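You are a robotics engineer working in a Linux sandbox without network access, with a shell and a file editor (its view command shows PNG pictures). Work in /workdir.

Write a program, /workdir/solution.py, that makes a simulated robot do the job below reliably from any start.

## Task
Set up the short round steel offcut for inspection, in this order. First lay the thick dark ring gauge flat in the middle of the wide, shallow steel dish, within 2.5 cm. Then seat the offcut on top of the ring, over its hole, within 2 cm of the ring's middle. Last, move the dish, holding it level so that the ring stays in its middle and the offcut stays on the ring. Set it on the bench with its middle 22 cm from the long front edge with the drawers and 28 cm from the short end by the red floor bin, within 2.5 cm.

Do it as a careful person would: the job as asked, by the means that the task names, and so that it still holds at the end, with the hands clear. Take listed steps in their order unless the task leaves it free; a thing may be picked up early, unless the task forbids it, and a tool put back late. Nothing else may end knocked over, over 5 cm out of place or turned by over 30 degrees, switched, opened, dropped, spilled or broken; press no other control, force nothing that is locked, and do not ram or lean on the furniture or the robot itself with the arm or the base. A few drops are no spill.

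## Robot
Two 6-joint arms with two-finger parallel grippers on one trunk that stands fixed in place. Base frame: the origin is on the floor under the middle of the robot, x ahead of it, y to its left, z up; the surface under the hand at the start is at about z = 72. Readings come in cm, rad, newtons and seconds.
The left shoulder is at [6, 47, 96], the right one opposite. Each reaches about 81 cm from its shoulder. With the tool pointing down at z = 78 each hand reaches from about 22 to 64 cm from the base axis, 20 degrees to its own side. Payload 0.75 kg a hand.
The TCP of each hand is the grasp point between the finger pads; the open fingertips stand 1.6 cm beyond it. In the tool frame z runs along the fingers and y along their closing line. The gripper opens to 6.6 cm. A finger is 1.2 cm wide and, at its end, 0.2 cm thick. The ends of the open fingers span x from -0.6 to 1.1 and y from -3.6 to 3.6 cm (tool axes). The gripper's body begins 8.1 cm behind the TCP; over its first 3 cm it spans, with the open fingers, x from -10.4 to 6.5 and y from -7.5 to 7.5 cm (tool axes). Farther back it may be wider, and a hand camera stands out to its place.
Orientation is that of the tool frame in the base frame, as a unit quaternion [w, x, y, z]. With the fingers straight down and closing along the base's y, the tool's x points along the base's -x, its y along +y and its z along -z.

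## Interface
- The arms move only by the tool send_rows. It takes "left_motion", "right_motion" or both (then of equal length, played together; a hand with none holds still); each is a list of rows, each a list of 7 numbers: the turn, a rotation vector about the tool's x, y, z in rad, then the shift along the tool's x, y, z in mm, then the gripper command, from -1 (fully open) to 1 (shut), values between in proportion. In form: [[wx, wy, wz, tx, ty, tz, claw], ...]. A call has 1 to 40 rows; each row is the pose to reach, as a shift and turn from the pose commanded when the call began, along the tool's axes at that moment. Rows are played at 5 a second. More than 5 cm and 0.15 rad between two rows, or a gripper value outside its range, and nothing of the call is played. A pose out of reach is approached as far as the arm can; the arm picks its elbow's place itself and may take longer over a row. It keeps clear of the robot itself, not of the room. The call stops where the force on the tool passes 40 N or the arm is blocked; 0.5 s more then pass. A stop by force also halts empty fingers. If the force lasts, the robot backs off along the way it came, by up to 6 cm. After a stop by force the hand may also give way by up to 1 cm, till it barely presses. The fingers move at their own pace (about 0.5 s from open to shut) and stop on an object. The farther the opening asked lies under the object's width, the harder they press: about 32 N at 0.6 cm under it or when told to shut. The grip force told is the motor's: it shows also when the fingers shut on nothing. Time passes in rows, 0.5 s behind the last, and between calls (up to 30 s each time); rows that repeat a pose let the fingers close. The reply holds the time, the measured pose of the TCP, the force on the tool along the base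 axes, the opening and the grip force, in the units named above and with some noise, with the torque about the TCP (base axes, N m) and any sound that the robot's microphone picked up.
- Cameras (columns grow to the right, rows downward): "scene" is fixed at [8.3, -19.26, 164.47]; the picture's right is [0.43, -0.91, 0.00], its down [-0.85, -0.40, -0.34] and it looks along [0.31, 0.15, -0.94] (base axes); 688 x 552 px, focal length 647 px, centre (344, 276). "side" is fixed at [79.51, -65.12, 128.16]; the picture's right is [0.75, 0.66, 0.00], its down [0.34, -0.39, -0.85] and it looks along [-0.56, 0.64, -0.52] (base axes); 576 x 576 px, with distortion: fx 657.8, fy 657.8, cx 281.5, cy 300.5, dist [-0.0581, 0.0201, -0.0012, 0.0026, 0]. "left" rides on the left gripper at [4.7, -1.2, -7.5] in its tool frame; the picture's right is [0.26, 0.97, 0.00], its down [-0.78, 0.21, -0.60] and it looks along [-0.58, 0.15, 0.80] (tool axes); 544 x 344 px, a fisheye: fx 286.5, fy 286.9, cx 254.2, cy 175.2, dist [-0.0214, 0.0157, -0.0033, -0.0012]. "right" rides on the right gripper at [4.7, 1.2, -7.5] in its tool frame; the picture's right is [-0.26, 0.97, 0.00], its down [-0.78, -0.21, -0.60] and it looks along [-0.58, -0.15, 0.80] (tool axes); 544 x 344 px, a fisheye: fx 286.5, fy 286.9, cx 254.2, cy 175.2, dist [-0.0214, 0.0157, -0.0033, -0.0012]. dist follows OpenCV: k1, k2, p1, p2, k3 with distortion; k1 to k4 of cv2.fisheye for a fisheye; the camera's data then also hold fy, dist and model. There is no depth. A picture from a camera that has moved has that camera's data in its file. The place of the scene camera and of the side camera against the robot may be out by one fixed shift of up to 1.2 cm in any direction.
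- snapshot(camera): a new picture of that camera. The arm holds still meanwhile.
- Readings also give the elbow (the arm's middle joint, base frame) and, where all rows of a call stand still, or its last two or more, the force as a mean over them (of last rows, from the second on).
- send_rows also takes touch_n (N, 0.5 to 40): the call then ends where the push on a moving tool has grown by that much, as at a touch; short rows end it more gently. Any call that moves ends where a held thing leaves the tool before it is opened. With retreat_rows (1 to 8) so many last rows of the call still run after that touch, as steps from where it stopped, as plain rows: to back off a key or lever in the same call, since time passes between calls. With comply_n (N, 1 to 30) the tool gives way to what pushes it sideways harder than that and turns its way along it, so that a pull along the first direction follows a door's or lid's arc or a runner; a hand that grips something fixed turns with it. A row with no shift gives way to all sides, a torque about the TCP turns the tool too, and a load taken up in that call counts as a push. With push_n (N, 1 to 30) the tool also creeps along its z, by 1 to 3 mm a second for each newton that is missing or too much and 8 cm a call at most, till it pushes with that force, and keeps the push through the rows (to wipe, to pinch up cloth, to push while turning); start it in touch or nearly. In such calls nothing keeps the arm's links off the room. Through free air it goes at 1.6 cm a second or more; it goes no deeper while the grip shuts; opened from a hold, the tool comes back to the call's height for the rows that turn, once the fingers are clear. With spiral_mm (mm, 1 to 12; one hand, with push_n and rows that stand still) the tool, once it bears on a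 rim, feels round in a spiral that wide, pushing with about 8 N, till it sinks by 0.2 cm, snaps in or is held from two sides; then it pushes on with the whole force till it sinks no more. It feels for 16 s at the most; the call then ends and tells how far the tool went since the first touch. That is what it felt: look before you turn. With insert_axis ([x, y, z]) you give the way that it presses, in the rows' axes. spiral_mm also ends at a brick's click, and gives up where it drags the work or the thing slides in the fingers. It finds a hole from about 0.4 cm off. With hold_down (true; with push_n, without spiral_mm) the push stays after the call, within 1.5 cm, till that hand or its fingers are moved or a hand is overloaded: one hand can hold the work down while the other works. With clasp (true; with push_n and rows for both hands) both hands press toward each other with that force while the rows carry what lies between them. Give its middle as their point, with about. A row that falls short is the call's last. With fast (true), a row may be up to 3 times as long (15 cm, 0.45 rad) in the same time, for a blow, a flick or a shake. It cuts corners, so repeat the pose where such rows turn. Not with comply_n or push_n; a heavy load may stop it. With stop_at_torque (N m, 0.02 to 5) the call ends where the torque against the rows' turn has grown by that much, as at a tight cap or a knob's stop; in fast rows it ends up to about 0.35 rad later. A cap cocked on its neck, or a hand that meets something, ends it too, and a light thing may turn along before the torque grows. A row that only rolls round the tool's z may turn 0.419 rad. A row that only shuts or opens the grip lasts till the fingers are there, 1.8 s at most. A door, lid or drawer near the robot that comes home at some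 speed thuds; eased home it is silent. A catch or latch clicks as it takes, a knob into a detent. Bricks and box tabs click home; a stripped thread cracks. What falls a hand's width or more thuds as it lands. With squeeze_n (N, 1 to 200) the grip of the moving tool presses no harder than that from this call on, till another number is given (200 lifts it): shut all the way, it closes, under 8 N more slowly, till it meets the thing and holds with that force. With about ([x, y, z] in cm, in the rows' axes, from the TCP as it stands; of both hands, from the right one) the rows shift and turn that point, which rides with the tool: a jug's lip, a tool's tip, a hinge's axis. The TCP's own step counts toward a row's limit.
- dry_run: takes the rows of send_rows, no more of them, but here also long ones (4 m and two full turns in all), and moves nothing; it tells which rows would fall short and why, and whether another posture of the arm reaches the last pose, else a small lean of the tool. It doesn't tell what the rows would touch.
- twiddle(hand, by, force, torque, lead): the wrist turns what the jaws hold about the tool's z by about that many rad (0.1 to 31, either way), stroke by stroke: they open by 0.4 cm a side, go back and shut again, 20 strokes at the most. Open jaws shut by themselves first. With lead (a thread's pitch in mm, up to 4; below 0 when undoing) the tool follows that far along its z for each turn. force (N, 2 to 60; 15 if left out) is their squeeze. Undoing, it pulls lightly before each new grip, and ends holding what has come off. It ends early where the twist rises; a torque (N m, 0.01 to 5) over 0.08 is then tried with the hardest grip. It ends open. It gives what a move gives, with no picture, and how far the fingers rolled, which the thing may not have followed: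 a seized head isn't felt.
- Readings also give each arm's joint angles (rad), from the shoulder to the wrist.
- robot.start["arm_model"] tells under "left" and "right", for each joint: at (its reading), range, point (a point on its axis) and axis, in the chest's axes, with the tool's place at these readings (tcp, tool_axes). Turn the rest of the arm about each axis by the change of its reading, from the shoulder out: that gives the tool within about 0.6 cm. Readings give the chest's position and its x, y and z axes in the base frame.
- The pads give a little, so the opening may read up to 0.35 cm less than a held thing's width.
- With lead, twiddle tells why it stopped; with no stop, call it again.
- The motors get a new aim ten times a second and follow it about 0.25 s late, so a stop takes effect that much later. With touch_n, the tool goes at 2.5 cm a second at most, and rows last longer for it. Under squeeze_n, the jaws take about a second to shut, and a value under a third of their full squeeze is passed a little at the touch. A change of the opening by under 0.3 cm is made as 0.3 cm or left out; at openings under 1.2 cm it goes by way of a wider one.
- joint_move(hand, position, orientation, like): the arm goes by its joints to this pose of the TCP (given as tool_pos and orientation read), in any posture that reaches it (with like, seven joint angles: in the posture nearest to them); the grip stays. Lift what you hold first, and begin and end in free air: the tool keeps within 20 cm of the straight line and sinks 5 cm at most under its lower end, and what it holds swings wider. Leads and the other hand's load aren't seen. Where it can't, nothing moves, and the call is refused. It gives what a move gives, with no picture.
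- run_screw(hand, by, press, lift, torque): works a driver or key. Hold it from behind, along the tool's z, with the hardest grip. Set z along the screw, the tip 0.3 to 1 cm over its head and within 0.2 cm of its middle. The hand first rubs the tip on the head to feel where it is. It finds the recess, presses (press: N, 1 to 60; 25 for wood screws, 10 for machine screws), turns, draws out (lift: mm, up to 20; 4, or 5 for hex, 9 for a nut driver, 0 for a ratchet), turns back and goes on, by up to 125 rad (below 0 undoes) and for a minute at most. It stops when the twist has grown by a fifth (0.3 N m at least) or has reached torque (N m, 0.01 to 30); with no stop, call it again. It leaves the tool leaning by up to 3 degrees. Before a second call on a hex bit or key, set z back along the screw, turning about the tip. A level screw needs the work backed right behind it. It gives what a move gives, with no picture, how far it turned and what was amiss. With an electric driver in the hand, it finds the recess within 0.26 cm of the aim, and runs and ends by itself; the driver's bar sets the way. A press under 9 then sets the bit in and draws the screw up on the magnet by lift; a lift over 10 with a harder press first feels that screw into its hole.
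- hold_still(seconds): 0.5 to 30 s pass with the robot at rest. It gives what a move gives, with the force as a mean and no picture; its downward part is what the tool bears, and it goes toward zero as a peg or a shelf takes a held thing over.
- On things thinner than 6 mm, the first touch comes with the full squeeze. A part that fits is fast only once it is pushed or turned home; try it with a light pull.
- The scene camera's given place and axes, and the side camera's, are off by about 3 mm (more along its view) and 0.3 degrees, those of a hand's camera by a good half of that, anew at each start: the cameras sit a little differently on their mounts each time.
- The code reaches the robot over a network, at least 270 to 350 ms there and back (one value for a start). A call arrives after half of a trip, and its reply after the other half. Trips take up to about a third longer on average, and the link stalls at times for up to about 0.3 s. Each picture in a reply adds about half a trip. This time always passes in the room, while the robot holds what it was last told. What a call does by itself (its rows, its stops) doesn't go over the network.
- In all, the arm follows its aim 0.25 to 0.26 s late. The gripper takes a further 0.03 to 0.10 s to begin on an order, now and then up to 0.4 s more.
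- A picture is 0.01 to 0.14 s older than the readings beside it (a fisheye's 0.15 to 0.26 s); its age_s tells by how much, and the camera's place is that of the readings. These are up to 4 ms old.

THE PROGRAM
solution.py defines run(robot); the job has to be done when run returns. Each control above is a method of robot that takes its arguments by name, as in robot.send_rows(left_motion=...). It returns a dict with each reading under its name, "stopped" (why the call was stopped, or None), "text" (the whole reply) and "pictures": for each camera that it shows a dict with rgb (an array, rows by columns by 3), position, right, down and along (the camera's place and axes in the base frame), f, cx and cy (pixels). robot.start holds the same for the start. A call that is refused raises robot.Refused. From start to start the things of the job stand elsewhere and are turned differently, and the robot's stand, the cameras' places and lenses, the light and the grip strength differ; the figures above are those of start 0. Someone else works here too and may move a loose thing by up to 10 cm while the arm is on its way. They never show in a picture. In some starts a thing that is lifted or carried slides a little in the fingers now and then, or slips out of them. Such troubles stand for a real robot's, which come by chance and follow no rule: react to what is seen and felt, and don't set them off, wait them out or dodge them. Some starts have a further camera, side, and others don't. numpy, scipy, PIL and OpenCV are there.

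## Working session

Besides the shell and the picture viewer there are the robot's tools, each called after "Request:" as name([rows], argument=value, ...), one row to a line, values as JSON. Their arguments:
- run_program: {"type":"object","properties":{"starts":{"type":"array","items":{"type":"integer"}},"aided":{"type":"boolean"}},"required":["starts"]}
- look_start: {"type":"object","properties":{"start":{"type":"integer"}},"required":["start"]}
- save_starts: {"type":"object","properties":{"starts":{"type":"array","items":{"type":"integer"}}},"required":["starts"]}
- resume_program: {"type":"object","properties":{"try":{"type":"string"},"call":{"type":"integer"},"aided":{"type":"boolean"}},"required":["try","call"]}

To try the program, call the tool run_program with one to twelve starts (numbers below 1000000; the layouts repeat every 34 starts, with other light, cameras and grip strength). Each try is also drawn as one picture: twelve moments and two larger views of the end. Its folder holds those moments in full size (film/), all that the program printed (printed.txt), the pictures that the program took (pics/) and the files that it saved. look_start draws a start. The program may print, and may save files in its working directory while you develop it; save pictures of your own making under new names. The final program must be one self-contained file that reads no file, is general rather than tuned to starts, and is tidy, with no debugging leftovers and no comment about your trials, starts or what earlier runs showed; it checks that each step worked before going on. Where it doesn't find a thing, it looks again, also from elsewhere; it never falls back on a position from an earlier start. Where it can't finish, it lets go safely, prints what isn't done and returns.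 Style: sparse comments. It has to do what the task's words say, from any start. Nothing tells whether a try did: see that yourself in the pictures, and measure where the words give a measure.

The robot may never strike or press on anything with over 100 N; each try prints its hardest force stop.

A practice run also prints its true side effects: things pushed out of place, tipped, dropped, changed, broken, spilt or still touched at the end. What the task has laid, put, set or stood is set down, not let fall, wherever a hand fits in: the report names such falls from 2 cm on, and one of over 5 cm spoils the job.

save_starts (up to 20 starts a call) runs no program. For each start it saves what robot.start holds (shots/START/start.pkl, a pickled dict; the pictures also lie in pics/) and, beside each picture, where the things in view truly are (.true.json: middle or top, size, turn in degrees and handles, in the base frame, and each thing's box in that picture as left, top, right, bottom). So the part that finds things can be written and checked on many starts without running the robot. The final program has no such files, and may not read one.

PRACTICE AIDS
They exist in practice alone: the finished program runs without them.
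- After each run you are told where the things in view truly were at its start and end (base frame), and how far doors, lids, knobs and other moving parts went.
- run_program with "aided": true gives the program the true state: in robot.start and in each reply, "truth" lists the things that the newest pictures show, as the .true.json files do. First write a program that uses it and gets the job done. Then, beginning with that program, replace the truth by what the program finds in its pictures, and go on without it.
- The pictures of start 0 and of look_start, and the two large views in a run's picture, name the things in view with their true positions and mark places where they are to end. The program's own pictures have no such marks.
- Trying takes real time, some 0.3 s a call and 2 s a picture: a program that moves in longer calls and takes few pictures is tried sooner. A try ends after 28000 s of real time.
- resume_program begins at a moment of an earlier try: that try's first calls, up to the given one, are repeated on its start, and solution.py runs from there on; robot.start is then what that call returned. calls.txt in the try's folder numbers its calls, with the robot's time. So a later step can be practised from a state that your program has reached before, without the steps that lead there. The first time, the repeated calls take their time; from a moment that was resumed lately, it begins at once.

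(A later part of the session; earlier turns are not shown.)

```bash
cd /workdir; grep " goal" runs/013_*/dbg.txt | head; sed -n '/^route right offcut/,/^route left offcut/p' runs/013_start0/dbg.txt | grep -v "^    reg" | sed -n '17,200p' | cut -c1-150 | awk '/^route left/{exit} {print}'
```

```text
runs/013_start0/dbg.txt: goal [40.873982   10.80837723]
runs/013_start0/dbg.txt:RESULT ring 0.9 offcut 0.0 tilt 55 goal 2.3 most dish tilt 8
runs/013_start13/dbg.txt: goal [47.34596383 12.59655815]
runs/013_start13/dbg.txt:RESULT ring 0.4 offcut 0.6 tilt 0 goal 0.5 most dish tilt 5
runs/013_start14/dbg.txt: goal [42.17064261 11.10624053]
runs/013_start14/dbg.txt:RESULT ring 0.2 offcut 0.4 tilt 0 goal 0.4 most dish tilt 5
  go right [46.3 -7.  75. ] [30. 15. -0.] miss [ 0.09 -0.09 -0.04] [ 0.2 -0.  -0.2]
  [98 right] {'offcut': ([46.7, -6.1, 75.7], 1)}
    find offcut [46.5 -7.2 75. ] -> [46.44 -7.27] 0.47 
  slid [ 0.06 -0.04 -0.02] 2.05
  go right [ 41.2 -24.4  75. ] [24. 15. -0.] miss [0.09 0.28 0.55] [-0.7  0.7  0.8]
  go right [ 41.2 -24.4  75. ] [24. 15. -0.] miss [ 0.14 -0.06  0.2 ] [ 0.3  0.1 -0.3]
  go right [ 41.2 -24.4  76.9] [21. 15. -0.] miss [ 0.03  0.07 -0.07] [0.2 0.2 0.1]
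  go right [ 37.9 -36.   76.9] [19. 15.  0.] miss [-0.26  0.17  0.1 ] [-0.8 -0.2  0.3]
  go right [ 37.9 -36.   76.9] [19. 15.  0.] miss [ 0.12  0.01 -0.01] [0.4 0.5 0. ]
  [104 right] {'offcut': ([38.7, -35.3, 77.3], 1)}
    find offcut [ 38.2 -36.4  76.8] -> [ 37.97 -36.47] 0.37 
  slid [ 0.27  0.   -0.07] 2.05
    find ring [ 37.9 -36.   73.4] -> [ 37.74 -35.99] 0.88 
  go right [ 37.5 -35.3  76.8] [19. 15.  0.] miss [-0.03  0.07  0.01] [-0.4 -0.2  0.1]
  [106 right] {'offcut': ([38.2, -34.0, 77.3], 1)}
    find offcut [ 37.5 -35.2  76.8] -> [ 37.45 -35.19] 0.29 NO
    find ring [ 37.7 -36.   73.4] -> [ 37.72 -35.98] 0.84 
  go right [ 37.5 -35.3  75.4] [19. 15.  0.] miss [ 0.19 -0.01  0.51] [ 0.5  0.5 -0. ]
  [108 right] {'offcut': ([38.4, -34.1, 76.5], 1)}
  go right [ 36.7 -35.6  81. ] [19. 15.  0.] miss [-0.02 -0.16 -0.17] [-0.1  0.1 -0.3]
  [111 right] {'gauge': ([38.4, -34.9, 74.6], 0), 'offcut': ([38.4, -34.1, 76.5], 0)}
  go right [ 35.2 -36.4  87. ] [19. 15. -0.] miss [0.04 0.06 0.09] [-0.   0.   0.1]
  go right [ 36. -61.  96.] [-25.   0.   0.] miss [-0.08  0.15 -0.4 ] [ 0.  -0.5  0.5]
  [114 scene] 
    find dish [ 41.  -17.5  72. ] -> [ 37.35 -35.88] 0.71 
    find ring [ 37.4 -35.9  73.4] -> [ 37.92 -36.  ] 0.78 
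    find offcut [ 37.9 -36.   75.9] -> [ 37.74 -35.25] 0.72 
 survey {'dish': [37.4, -35.9, 72.0], 'ring': [37.9, -36.0, 73.4], 'offcut': [37.7, -35.2, 75.9]}
route right dish [ 37. -36.  72.] [41. 11. 72.] [[-25, 0, 18], [-31, 0, 18]] 1.7
  go right [ 32.9 -45.1  87. ] [-25.   0.  18.] miss [0.09 0.01 0.  ] [-0.2  0.3  0.2]
  go right [ 37.4 -35.9  72. ] [-25.   0.  18.] miss [-0.04  0.02  0.01] [ 0.2  0.1 -0. ]
  [117 right] 
    find dish [ 37.4 -35.9  72. ] -> [ 37.38 -35.92] 0.92 
  go right [ 37.4 -35.9  72. ] [-25.   0.  18.] miss [ 0.23 -0.14  0.02] [-0.3 -0.  -0.1]
  go right [ 37.4 -35.9  72. ] [-25.   0.  18.] miss [ 0.03 -0.03  0.08] [0.2 0.1 0.1]
  [120 right] 
    find dish [ 37.4 -35.9  72. ] -> [ 37.5  -36.04] 0.57 
  go right [ 37.5 -36.   72. ] [-25.   0.  18.] miss [-0.12  0.02 -0.11] [-0.1  0.1 -0.3]
  go right [ 37.5 -36.   72. ] [-25.   0.  18.] miss [0.03 0.15 0.06] [ 0.1 -0.4  0.1]
  [123 right] 
    find dish [ 37.5 -36.   72. ] -> [ 37.06 -36.  ] 0.52 
  off [ 0.28 -0.22 -0.16]
  gripped dish 0.35
  [125 right] {'gauge': ([38.4, -34.8, 74.7], 1), 'dish': ([37.9, -34.7, 74.1], 1), 'offcut': ([38.4, -34.0, 76.5], 1)}
    find dish [ 37.5 -35.9  72.2] -> [ 36.67 -35.97] 0.35 
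  slid [ 0.74 -0.44 -0.14] 0.35
  go right [ 36.7 -36.   73.7] [-25.   0.  22.] miss [-0.68 -0.08 -0.34] [ 1.1 -0.2 -0.5]
  go right [ 36.7 -36.   73.7] [-25.   0.  22.] miss [-0.1   0.09 -0.01] [ 0.8 -0.1  0.1]
  [128 right] {'gauge': ([37.7, -34.4, 74.8], 3), 'dish': ([37.1, -34.4, 74.3], 3), 'offcut': ([37.7, -33.5, 76.6], 3)}
    droop [10.  0. -5.] 0.69 668 0.32
  go right [ 36.7 -36.   73.7] [-25.   0.  28.] miss [-0.01 -0.17 -0.1 ] [-0.6  0.4 -0.4]
  [130 right] {'gauge': ([38.1, -34.7, 75.6], 2), 'dish': ([37.5, -34.6, 75.1], 2), 'offcut': ([38.0, -33.9, 77.5], 2)}
    droop [11.  0. -5.] 0.64 668 0.35
  go right [ 37.7 -24.3  73.6] [-27.   0.  29.] miss [ 0.06 -0.27 -0.17] [-0.2 -0.1 -0.5]
  [132 right] {'gauge': ([39.3, -22.8, 75.7], 3), 'dish': ([38.7, -22.7, 75.2], 3), 'offcut': ([39.2, -22.1, 77.6], 3)}
    droop [11.  0. -5.] 0.66 668 0.35
  go right [ 38.8 -12.6  73.6] [-28.   0.  29.] miss [-0.1  -0.36 -0.29] [ 0.3  0.8 -0.5]
  go right [ 38.8 -12.6  73.6] [-28.   0.  29.] miss [-0.29  0.18 -0.02] [ 0.5 -0.4  0.2]
  [135 right] {'gauge': ([40.2, -10.4, 76.2], 4), 'dish': ([39.6, -10.3, 75.6], 4), 'offcut': ([40.1, -9.7, 78.1], 4)}
    droop [11.  0. -5.] 0.64 668 0.35
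  go right [39.8 -0.9 73.5] [-30.   0.  29.] miss [ 0.22 -0.51 -0.58] [-0.2  0.1 -1. ]
  go right [39.8 -0.9 73.5] [-30.   0.  29.] miss [-0.17 -0.08 -0.51] [-0.2 -0.1 -0.7]
  [138 right] {'gauge': ([41.4, 1.8, 76.5], 6), 'dish': ([40.8, 1.9, 76.0], 6), 'offcut': ([41.3, 2.4, 78.5], 6)}
    droop [11.  0. -5.] 0.59 668 0.35
  go right [40.9 10.8 73.5] [-31.   0.  29.] miss [ 0.34 -0.21  0.17] [-0.1  0.7 -0.3]
  go right [40.9 10.8 73.5] [-31.   0.  29.] miss [-0.03  0.05 -0.04] [-0.2 -0.   0.5]
  [141 right] {'gauge': ([42.2, 13.9, 77.2], 8), 'dish': ([41.6, 14.0, 76.7], 8), 'offcut': ([42.1, 14.4, 79.2], 8)}
    droop [12.  0. -5.] 0.63 668 0.38
  go right [40.9 10.8 71.6] [-31.  -0.  29.] miss [-0.1   0.08  0.14] [-0.  -0.3 -0.1]
  [143 right] {'gauge': ([42.2, 13.9, 75.6], 7), 'dish': ([41.6, 14.1, 75.1], 7), 'offcut': ([42.1, 14.5, 77.6], 7)}
  go right [36.7  1.3 81. ] [-31.  -0.  29.] miss [0.34 0.31 0.9 ] [0.5 0.5 1.8]
  [146 right] {'gauge': ([41.9, 13.4, 74.6], 0), 'dish': ([41.5, 14.2, 74.1], 0), 'offcut': ([41.9, 13.4, 76.5], 55)}
  go right [35.6  0.9 87. ] [-31.  -2.  35.] miss [-0.1   0.01  0.11] [0.1 0.1 0.3]
  go right [ 36. -61.  96.] [-25.   0.   0.] miss [-0.41  0.29 -0.83] [-0.3 -1.3  1.7]
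  [149 scene] 
    find dish [ 41.  -17.5  72. ] -> [41.44 13.18] 0.79 
    find ring [41.4 13.2 73.4] -> [41.61 12.38] 0.73 
    find offcut [41.6 12.4 75.9] -> [41.35 11.92] 0.16 NO
    find offcut [41.4 13.2 73.4] -> [37.1  18.53] 0.24 NO
    find offcut [ 41.  -17.5  72. ] -> [65.33 39.2 ] 0.41 NO
  go right [ 37.  -35.5  89.5] [ 20. -11.   0.] miss [ 0.11 -0.11 -0.07] [-0.  -0.  -0.5]
  [151 right] 
    find offcut [41.6 12.4 75.9] -> None 0 NO
    find offcut [41.4 13.2 73.4] -> None 0 NO
    find offcut [ 37.7 -35.2  72. ] -> [ 32.67 -23.04] 0.05 NO
  go right [ 33.5 -18.5  89.5] [ 46. -11.   0.] miss [ 0.06 -0.16 -0.26] [-0.5 -0.6 -0.6]
  [153 right] 
    find offcut [41.6 12.4 75.9] -> None 0 NO
    find offcut [41.4 13.2 73.4] -> None 0 NO
    find offcut [ 34. -18.  72.] -> [23.   -5.99] 0.04 NO
  go right [ 48.4 -20.2  89. ] [32.  0.  0.] miss [ 0.04 -0.    0.08] [ 0.4 -0.   0.1]
  [155 right] 
    find offcut [41.6 12.4 75.9] -> [41.65 10.46] 0.4 
 survey {'dish': [41.4, 13.2, 72.0], 'ring': [41.6, 12.4, 73.4], 'offcut': [41.7, 10.5, 75.9]}
```

```bash
cd /workdir/dev; wc -l main.py tail.py; sed -n 1,420p main.py
```

```text
  957 main.py
   44 tail.py
 1001 total
"""Stacks the ring gauge and the offcut in the steel dish, then carries the dish to its place.

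Lengths are in cm and angles in rad. The scene camera's picture of the bench top serves as a map;
each hand picture is matched to it, which tells where that hand truly is.
"""
import copy
from contextlib import suppress
from dataclasses import dataclass, replace
from typing import Callable

import cv2
import numpy as np
from scipy.ndimage import median_filter
from scipy.optimize import least_squares
from scipy.spatial import cKDTree
from scipy.spatial.transform import Rotation

FROM_FRONT, FROM_END = 22.0, 28.0
BENCH_Z = 72.0
BENCH_LOW, BENCH_HIGH = np.array([14.0, -75.0]), np.array([68.0, 40.0])
DISH_R, DISH_H, FLOOR_R, FLOOR_H = 7.38, 4.1, 6.3, 1.45
WALL_R, WALL_SLOPE, MOST_DROOP = 6.68, np.radians(18), np.radians(12)
RING_R, RING_H, HOLE_R = 2.53, 2.4, 1.1
CUT_R, CUT_H = 0.98, 1.4

FULL_OPENING, WRIST_BACK, WRIST_REACH = 6.6, 20.0, 58.0
PLATFORM_X, PLATFORM_TOP = 18.0, 83.5
TRAVEL_Z = 87.0
DISH_LIFT, LOW_LIFT, HIGH_LIFT = 1.5, 3.0, 4.9
SEAT_OFFSET = 0.75  # dead centre, the offcut tips into the hole's chamfer
DEAD_BAND = np.radians([0.35, 1.7, 0.0, 0.85, 0.55, 0.55, 0.35])
FINGER = np.array([(s * x, y, z) for s in (1, -1) for x, y, z in
                   ((0.6, 0, 1.6), (0.6, 0.3, 1.6), (1.3, 0, -2), (1.9, 0, -5), (2.0, 3, -3.5), (2.2, 4.3, -6.5))])
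BODY = np.array([(x, s * y, z) for s in (1, -1) for z in (-7.5, -11) for x, y in ((6.5, 2.5), (2, 7.5), (-2, 7.5), (-10.4, 2.5))])
DOWN = np.diag([-1.0, 1.0, -1.0])
UP, TCP = np.array([0.0, 0.0, 1.0]), np.zeros(3)
ROUNDS = 12


class Setback(Exception):
    """A step did not work; the bench has to be looked at anew."""


def turn(vector):
    return Rotation.from_rotvec(vector).as_matrix()


def turn_of(matrix):
    return Rotation.from_matrix(matrix).as_rotvec()


def orientation(angles):
    """Tool axes for a heading, a forward lean and a leftward lean of the fingers."""
    return Rotation.from_euler("ZYX", np.multiply(angles, (1, -1, 1))).as_matrix() @ DOWN


def apart(a, b):
    return float(np.hypot(a[0] - b[0], a[1] - b[1]))


def circle(count):
    angles = np.linspace(0, 2 * np.pi, count, endpoint=False)
    return np.stack([np.cos(angles), np.sin(angles)], -1)


def blur(image, sigma):
    return cv2.GaussianBlur(image, (0, 0), sigma)


def sample(image, pixels):
    pixels = pixels.astype(np.float32)
    return cv2.remap(image, pixels[..., 0], pixels[..., 1], cv2.INTER_LINEAR, borderMode=cv2.BORDER_REPLICATE)


# Pictures

class View:
    """A picture with its camera."""

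    def __init__(self, picture):
        self.lens = picture
        self.place = np.array(picture["position"], float)
        self.axes = np.array([picture[k] for k in ("right", "down", "along")], float)
        self.fisheye = picture.get("model") == "fisheye"
        self.rgb = picture["rgb"].astype(np.float32)
        self.grey = np.log(blur(self.rgb.mean(2), 0.6) + 8)
        self.free = np.pad(np.ones(np.array(self.grey.shape) - 4, np.float32), 2)
        slope = np.hypot(*np.gradient(blur(self.grey, 1.0)))
        busy = (slope > 0.035) | (blur(self.rgb, 1.0).max(2) > 245)
        if self.fisheye:
            busy |= self.grey < np.log(50)
        self.plain = 1 - cv2.dilate(busy.astype(np.float32), np.ones((5, 5)))

    def moved(self, error, pivot):
        other = copy.copy(self)
        other.place = pivot + error[3:] + turn(error[:3]) @ (self.place - pivot)
        other.axes = self.axes @ turn(error[:3]).T
        return other

    def without(self, points):
        """The same view with the convex body around these points masked out."""
        other = copy.copy(self)
        mask = np.zeros_like(self.free)
        cv2.fillConvexPoly(mask, cv2.convexHull(self.project(points).astype(np.int32)), 1)
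        other.free = self.free * (1 - cv2.dilate(mask, np.ones((9, 9))))
        return other

    def bend(self, angle):
        k, t = self.lens["dist"], angle * angle
        return 1 + t * (k[0] + t * (k[1] + t * (k[2] + t * k[3])))

    def project(self, points):
        x, y, z = np.moveaxis((points - self.place) @ self.axes.T, -1, 0)
        if self.fisheye:
            r = np.hypot(x, y) + 1e-9
            angle = np.minimum(np.arctan2(r, z), 1.5)
            scale = angle * self.bend(angle) / r
        else:
            scale = 1 / np.maximum(z, 1e-3)
        c = self.lens
        return np.stack([c["cx"] + c["f"] * x * scale, c["cy"] + c.get("fy", c["f"]) * y * scale], -1)

    def flat(self, image, origin, shape, step, z):
        """The image laid out on the level plane z, rows along x, and where that plane is seen."""
        x, y = np.indices(shape) * step + np.reshape(origin, (2, 1, 1))
        points = np.stack([x, y, np.full_like(x, z)], -1)
        pixels = self.project(points)
        steep = self.place[2] - z > 0.4 * np.linalg.norm(points - self.place, axis=-1)
        return sample(image, pixels), steep & (sample(self.free, pixels) > 0.99)


class BenchMap:
    """The fine specks of the bench top, against which hand pictures are located."""

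    STEP, ORIGIN, SHAPE = 0.15, np.array([0.0, -100.0]), (600, 1120)
    PATCH, WINDOW = 15, 420

    def __init__(self):
        self.specks = np.zeros(self.SHAPE, np.float32)
        self.known = np.zeros(self.SHAPE, bool)

    def texture(self, view, origin, shape):
        layers, seen = view.flat(np.dstack([view.grey, view.plain]), origin, shape, self.STEP, BENCH_Z)
        mask = (seen & (layers[..., 1] > 0.99)).astype(np.float32)

        def smooth(image, width):
            return blur(image * mask, width / self.STEP) / (blur(mask, width / self.STEP) + 1e-4)

        fine = (smooth(layers[..., 0], 0.15) - smooth(layers[..., 0], 0.6)) * mask
        return np.clip(fine / np.sqrt(smooth(fine * fine, 2.0) + 1e-6), -3, 3), mask > 0

    def add(self, view):
        specks, seen = self.texture(view, self.ORIGIN, self.SHAPE)
        new = seen & ~self.known
        self.specks[new] = specks[new]
        self.known |= new

    def match(self, view, search):
        """Places on the bench, and for each how well its patch fits the map at every shift."""
        corner = np.rint((view.place[:2] + 12 * view.axes[2, :2] - self.ORIGIN) / self.STEP).astype(int) - self.WINDOW // 2
        specks, seen = self.texture(view, self.ORIGIN + corner * self.STEP, (self.WINDOW,) * 2)
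        n, m = self.PATCH, self.PATCH + search
        places, fits = [], []
        for i in range(n, self.WINDOW - n, n):
            for j in range(n, self.WINDOW - n, n):
                u, v = corner + (i, j)
                patch = np.s_[i - n:i + n + 1, j - n:j + n + 1]
                if not (m <= u < self.SHAPE[0] - m and m <= v < self.SHAPE[1] - m) or seen[patch].mean() < 0.6:
                    continue
                if self.known[u - n:u + n + 1, v - n:v + n + 1].mean() > 0.4:
                    around = self.specks[u - m:u + m + 1, v - m:v + m + 1]
                    fits.append(cv2.matchTemplate(around, specks[patch], cv2.TM_CCORR) / specks[patch].size)
                    places.append([*(self.ORIGIN + self.STEP * np.array([u, v])), BENCH_Z])
        return np.array(places), np.array(fits)

    def locate(self, view, pivot, guess, spread):
        """The turn about the pivot and the shift that lay the view onto the map, or None."""
        error = guess.copy()
        wide = spread[0] > 0.03
        for search, slack in ((40, 3.0), (10, 2.0), (5, 1.0), (4, 0.8))[0 if wide else 1:]:
            now = view.moved(error, pivot)
            places, fits = self.match(now, search)
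            if len(places) < 15:
                return None
            rays = places - now.place
            slide = np.zeros((len(places), 2, 6))
            for k, axis in enumerate(np.eye(3)):
                for column, motion in ((k, np.cross(axis, places - pivot - error[3:])), (k + 3, axis[None])):
                    slide[:, :, column] = (motion - rays * motion[:, 2:] / rays[:, 2:])[:, :2] / self.STEP
            shifts = np.array([peak_of(fit, np.unravel_index(fit.argmax(), fit.shape)) for fit in fits]) - search
            weight = np.clip(fits.max((1, 2)), 0.01, 1)
            start = self.consensus(slide, shifts, weight, fits, spread) if search > 10 else np.zeros(6)

            def misfit(step):
                miss = np.linalg.norm(slide @ step - shifts, axis=1) / slack
                return np.r_[np.sqrt(weight * np.arctan(miss ** 2) + 1e-9), 0.5 * (error + step - guess) / spread]

            step = least_squares(misfit, start, x_scale=spread).x
            error += step
        agree = np.linalg.norm(slide @ step - shifts, axis=1) < 1.2
        DEBUG and print('    reg', len(agree), agree.sum(), np.round(np.degrees(error[:3]), 1), np.round(error[3:], 2), 'wide' * int(wide))
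        return error if agree.sum() >= max(14, 0.25 * len(agree)) else None

    @staticmethod
    def consensus(slide, shifts, weight, fits, spread):
        votes = np.array([np.maximum(blur(fit, 1.0), 0) ** 2 for fit in fits])
        count, search = len(fits), fits.shape[1] // 2
        random = np.random.default_rng(0)
        best, most = np.zeros(6), 0
        for _ in range(800):
            three = random.choice(count, 3, replace=False, p=weight ** 4 / np.sum(weight ** 4))
            A = slide[three].reshape(6, 6) * spread
            step = np.linalg.solve(A.T @ A + 2 * np.eye(6), A.T @ shifts[three].ravel())
            cells = np.clip(np.rint(slide @ (step * spread)).astype(int) + search, 0, 2 * search)
            total = votes[np.arange(count), cells[:, 0], cells[:, 1]].sum()
            if total > most and np.abs(step).max() < 3.2:
                best, most = step * spread, total
        return best


def peak_of(score, cell):
    """The place of a peak, to a fraction of a cell."""
    low = np.maximum(np.array(cell) - 2, 0)
    weight = np.maximum(score[low[0]:cell[0] + 3, low[1]:cell[1] + 3] - score[cell] + 0.25 * abs(score[cell]), 1e-12)
    return low + (np.indices(weight.shape) * weight).sum((1, 2)) / weight.sum()


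class Sheet:
    """The edges that a view shows on a level plane."""

    def __init__(self, view, low, high, z, finest=0.04):
        pixel = np.linalg.norm(np.r_[(low + high) / 2, BENCH_Z + 3] - view.place) / view.lens["f"]
        self.origin, self.step = low, float(np.clip(pixel, max(finest, (high - low).max() / 700), 0.12))
        shape = tuple(np.ceil((high - low) / self.step).astype(int) + 1)
        layers, seen = view.flat(np.dstack([view.grey, view.rgb]), low, shape, self.step, z)
        self.grey, rgb = blur(layers[..., 0], 0.8), layers[..., 1:]
        self.tint = (rgb.max(2) - rgb.min(2)) / (rgb.max(2) + 20)
        self.seen = cv2.erode(seen.astype(np.float32), np.ones((5, 5)))
        gx, gy = np.gradient(self.grey)
        size = np.hypot(gx, gy) + 1e-9
        self.ux, self.uy = gx / size, gy / size
        self.edge = self.seen * size ** 2 / (size ** 2 + 0.015 ** 2)

    def band(self, inner, outer):
        n = int(outer / self.step) + 2
        x, y = np.mgrid[-n:n + 1, -n:n + 1] * self.step
        r = np.hypot(x, y)
        weight = np.clip(np.minimum(r - inner, outer - r) / self.step + 0.5, 0, 1)
        return weight / weight.sum(), np.arctan2(y, x)

    @staticmethod
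    def sum(image, kernel):
        return cv2.filter2D(image, cv2.CV_32F, kernel.astype(np.float32), borderType=cv2.BORDER_CONSTANT)

    def mean(self, image, inner, outer):
        kernel = self.band(inner, outer)[0]
        return self.sum(image * self.seen, kernel) / np.maximum(self.sum(self.seen, kernel), 1e-3)

    def circle(self, radius, width, sign=0, least=0.55):
        """How well a circle fits round each cell; sign 1 is bright inside, -1 dark inside, 0 either."""
        kernel, angle = self.band(radius - width / 2, radius + width / 2)
        if sign:
            a, b = -sign * self.ux, -sign * self.uy
        else:
            a, b, angle = self.ux ** 2 - self.uy ** 2, 2 * self.ux * self.uy, 2 * angle
        fit = self.sum(a * self.edge, kernel * np.cos(angle)) + self.sum(b * self.edge, kernel * np.sin(angle))
        return np.maximum(fit, 0) / np.maximum(self.sum(self.seen, kernel), least)

    def peaks(self, score, margin, count):
        m = int(margin / self.step)
        cells = np.argwhere(((score == cv2.dilate(score, np.ones((9, 9)))) & (score > 0.1))[m:-m, m:-m]) + m
        cells = sorted(map(tuple, cells), key=lambda cell: -score[cell])[:count]
        return [(self.origin + self.step * peak_of(score, cell), float(score[cell])) for cell in cells]


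def trace(view, middle, z, radius, sign):
    """Fits a circle to the edge near it; gives its middle and the share of it that fits."""
    out = circle(48)
    pixel = np.linalg.norm(np.r_[middle, z] - view.place) / view.lens["f"]
    radii = radius + np.linspace(-1, 1, 21) * max(0.2, 2 * pixel)

    def along(image, r):
        xy = middle + out[:, None] * r[:, None]
        return sample(image, view.project(np.dstack([xy, np.full(xy.shape[:2], z)])))

    step = along(view.grey, radii - pixel) - along(view.grey, radii + pixel)
    step = step * sign if sign else np.abs(step)
    best, seen = step.argmax(1), along(view.free, radii).min(1) > 0.99
    good = seen & (step.max(1) > 0.045) & (best > 0) & (best < 20)
    basis, offset, weight = np.c_[out, np.ones(48)], radii[best] - radius, 1.0 * good
    for scale in (3, 2, 1, 0.7, 0.7):
        fit = np.linalg.solve(basis.T * weight @ basis + np.diag([0.5, 0.5, 1]), basis.T * weight @ offset)
        weight = good / (1 + ((offset - basis @ fit) / (scale * max(pixel, 0.06))) ** 4)
    DEBUG > 1 and print('     trace', np.round(middle, 2), np.round(fit, 2), round(weight.sum() / max(seen.sum(), 26), 2))
    return middle + fit[:2], weight.sum() / max(seen.sum(), 26)


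def dish_candidates(view, low, high, foot):
    pad = DISH_R + 1.5
    top, floor = (Sheet(view, low - pad, high + pad, foot + z, 0.08) for z in (DISH_H, FLOOR_H))
    least = 0.3 if view.fisheye else 0.5
    fit = np.sqrt(top.circle(DISH_R, 0.45, least=least) * floor.circle(FLOOR_R, 0.35, least=least))
    alone = np.clip(1.15 - top.circle(DISH_R + 0.8, 0.5, least=least), 0, 1)
    shine = top.mean(top.grey, 3.5, 6) - top.mean(top.grey, 7.8, 9)
    return top.peaks(1.3 * fit * alone * np.clip(1.2 + 2 * shine, 0, 1), pad, 1)


def ring_candidates(view, low, high, foot):
    pad, z = RING_R + 0.5, foot + RING_H
    sheet = Sheet(view, low - pad, high + pad, z)
    fit = np.sqrt(sheet.circle(RING_R, 0.2) * sheet.circle(HOLE_R, 0.25, -1))
    plain = np.clip(1.3 - sheet.mean(sheet.edge, 1.6, 2.1), 0, 1)
    grey = np.clip(2.5 - 5 * sheet.mean(sheet.tint, 1.4, 2.3), 0, 1)
    found = [(*trace(view, xy, z, RING_R, 0), score) for xy, score in sheet.peaks(fit * plain * grey, pad, 3)]
    return [(xy, np.sqrt(share * score)) for xy, share, score in found]


def bedded_ring_candidates(view, low, high, foot):
    pad, z = RING_R + 1.5, foot + RING_H
    sheet = Sheet(view, low - pad, high + pad, z)
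    dark = np.clip(0.7 + 2 * (sheet.mean(sheet.grey, 3.2, 4) - sheet.mean(sheet.grey, 1.7, 2.4)), 0, 1)
    found = [(*trace(view, xy, z, RING_R, 0), score) for xy, score in sheet.peaks(sheet.circle(RING_R, 0.2) * dark, pad, 3)]
    return [(xy, np.sqrt(share * score)) for xy, share, score in found]


def offcut_candidates(view, low, high, foot):
    pad, z = 3.0, foot + CUT_H
    sheet = Sheet(view, low - pad, high + pad, z)
    plain = np.clip((1.7 if view.fisheye else 1.35) - sheet.mean(sheet.edge, 1.9, 3.0), 0, 1)
    grey = np.clip(2.5 - 5 * sheet.mean(sheet.tint, -1, 0.8), 0, 1)
    found = [(*trace(view, xy, z, CUT_R, 1), score) for xy, score in sheet.peaks(sheet.circle(CUT_R, 2 * sheet.step, 1) * plain * grey, pad, 8)]
    return [(xy, share * score) for xy, share, score in found]


def find_edge(view, low, high, axis, inward):
    """The innermost long, sharp, straight edge across this axis: a point on it and its inward normal."""
    step, low = 0.15, np.array(low)
    grey, seen = view.flat(view.grey, low, tuple(((high - low) / step).astype(int)), step, BENCH_Z)
    grey, seen = (np.moveaxis(image, axis, 0) for image in (blur(grey, 1.0), cv2.erode(seen.astype(np.float32), np.ones((7, 7)))))
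    rise = np.gradient(grey, axis=0)
    rise -= median_filter(rise, (17, 1))
    sharp = seen * rise ** 2 / (rise ** 2 + 0.015 ** 2)
    rows, columns = np.indices(sharp.shape)
    slopes = np.linspace(-0.14, 0.14, 57)
    fit = []
    for slope in slopes:
        pixels = np.dstack([columns, rows + slope * (columns - columns.mean())])
        fit.append(sample(sharp, pixels).sum(1) / np.maximum(sample(seen, pixels).sum(1), 14 / step))
    fit = np.array(fit, np.float32)
    cells = np.argwhere((fit == cv2.dilate(fit, np.ones((113, 13)))) & (fit > 0.5))
    DEBUG and print('    edges', [(float(round(low[axis] + step * c[1], 1)), float(round(slopes[c[0]], 3)), round(float(fit[tuple(c)]), 2)) for c in cells])
    if not len(cells):
        return None
    k, row = peak_of(fit, tuple(cells[np.argmax(inward * cells[:, 1])]))
    point, normal = (low + high) / 2, np.full(2, -np.interp(k, range(len(slopes)), slopes))
    point[axis], normal[axis] = low[axis] + step * row, 1
    return point, inward * normal / np.linalg.norm(normal)


# Things

@dataclass(frozen=True)
class Thing:
    name: str
    candidates: Callable
    radius: float
    height: float
    gap: float  # opening of the fingers on the way in
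    widths: tuple  # openings that mean it is held
    tips: float  # height of the fingertips over its foot
    seat: float = 0.0  # height at which it bears another thing

    def find(self, view, foot, reach, least=0.5):
        """The middle of its foot, looked for around this one and at the same height, or None."""
        low, high = foot[:2] - reach, foot[:2] + reach
        xy, score = max(self.candidates(view, low, high, foot[2]), key=lambda c: c[1], default=(None, 0))
        DEBUG and print('    find', self.name, np.round(foot, 1), '->', xy if xy is None else np.round(xy, 2), round(score, 2), '' if score >= least else 'NO')
        return np.r_[xy, foot[2]] if score >= least else None

    def held_by(self, arm):
        return arm.claw == 1 and self.widths[0] < arm.opening < self.widths[1]

    def outline(self, foot):
        rim = (self.radius + 0.1) * np.c_[circle(36), np.zeros(36)]
        return foot + np.r_[rim, rim + self.height * UP]


DISH = Thing("dish", dish_candidates, 7.5, 4.2, 3.4, (0.08, 1.2), 1.8, FLOOR_H)
RING = Thing("ring", ring_candidates, RING_R, RING_H, FULL_OPENING, (4.5, 5.6), 0.45, RING_H)
BEDDED_RING = replace(RING, candidates=bedded_ring_candidates)
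OFFCUT = Thing("offcut", offcut_candidates, 1.1, CUT_H, 4.6, (1.6, 2.5), 0.3)


# Arms

class Arm:
    """One arm. Its places are those of the bench map: the readings set right by 'error'."""

    def __init__(self, robot, side, bench):
        self.robot, self.side, self.bench = robot, side, bench
        self.model = {k: np.array(v, float) for k, v in robot.start["arm_model"][side].items()}
        self.chest = np.array(robot.start["chest position"], float)
        self.shoulder = self.chest + self.model["point"][1]
        self.error, self.located, self.sure = np.zeros(6), None, False
        self.slack, self.claw = np.zeros(7), -1.0
        self.read(robot.start)

    def read(self, reply):
        w, *xyz = reply[self.side + "_orientation"]
        self.read_axes = Rotation.from_quat([*xyz, w]).as_matrix()
        self.read_place = np.array(reply[self.side + "_tool_pos"], float)
        self.joints = np.array(reply[self.side + "_joint angles"], float)
        self.opening = reply[self.side + "_opening"]

    @property
    def axes(self):
        return turn(self.error[:3]) @ self.read_axes

    @property
    def angles(self):
```

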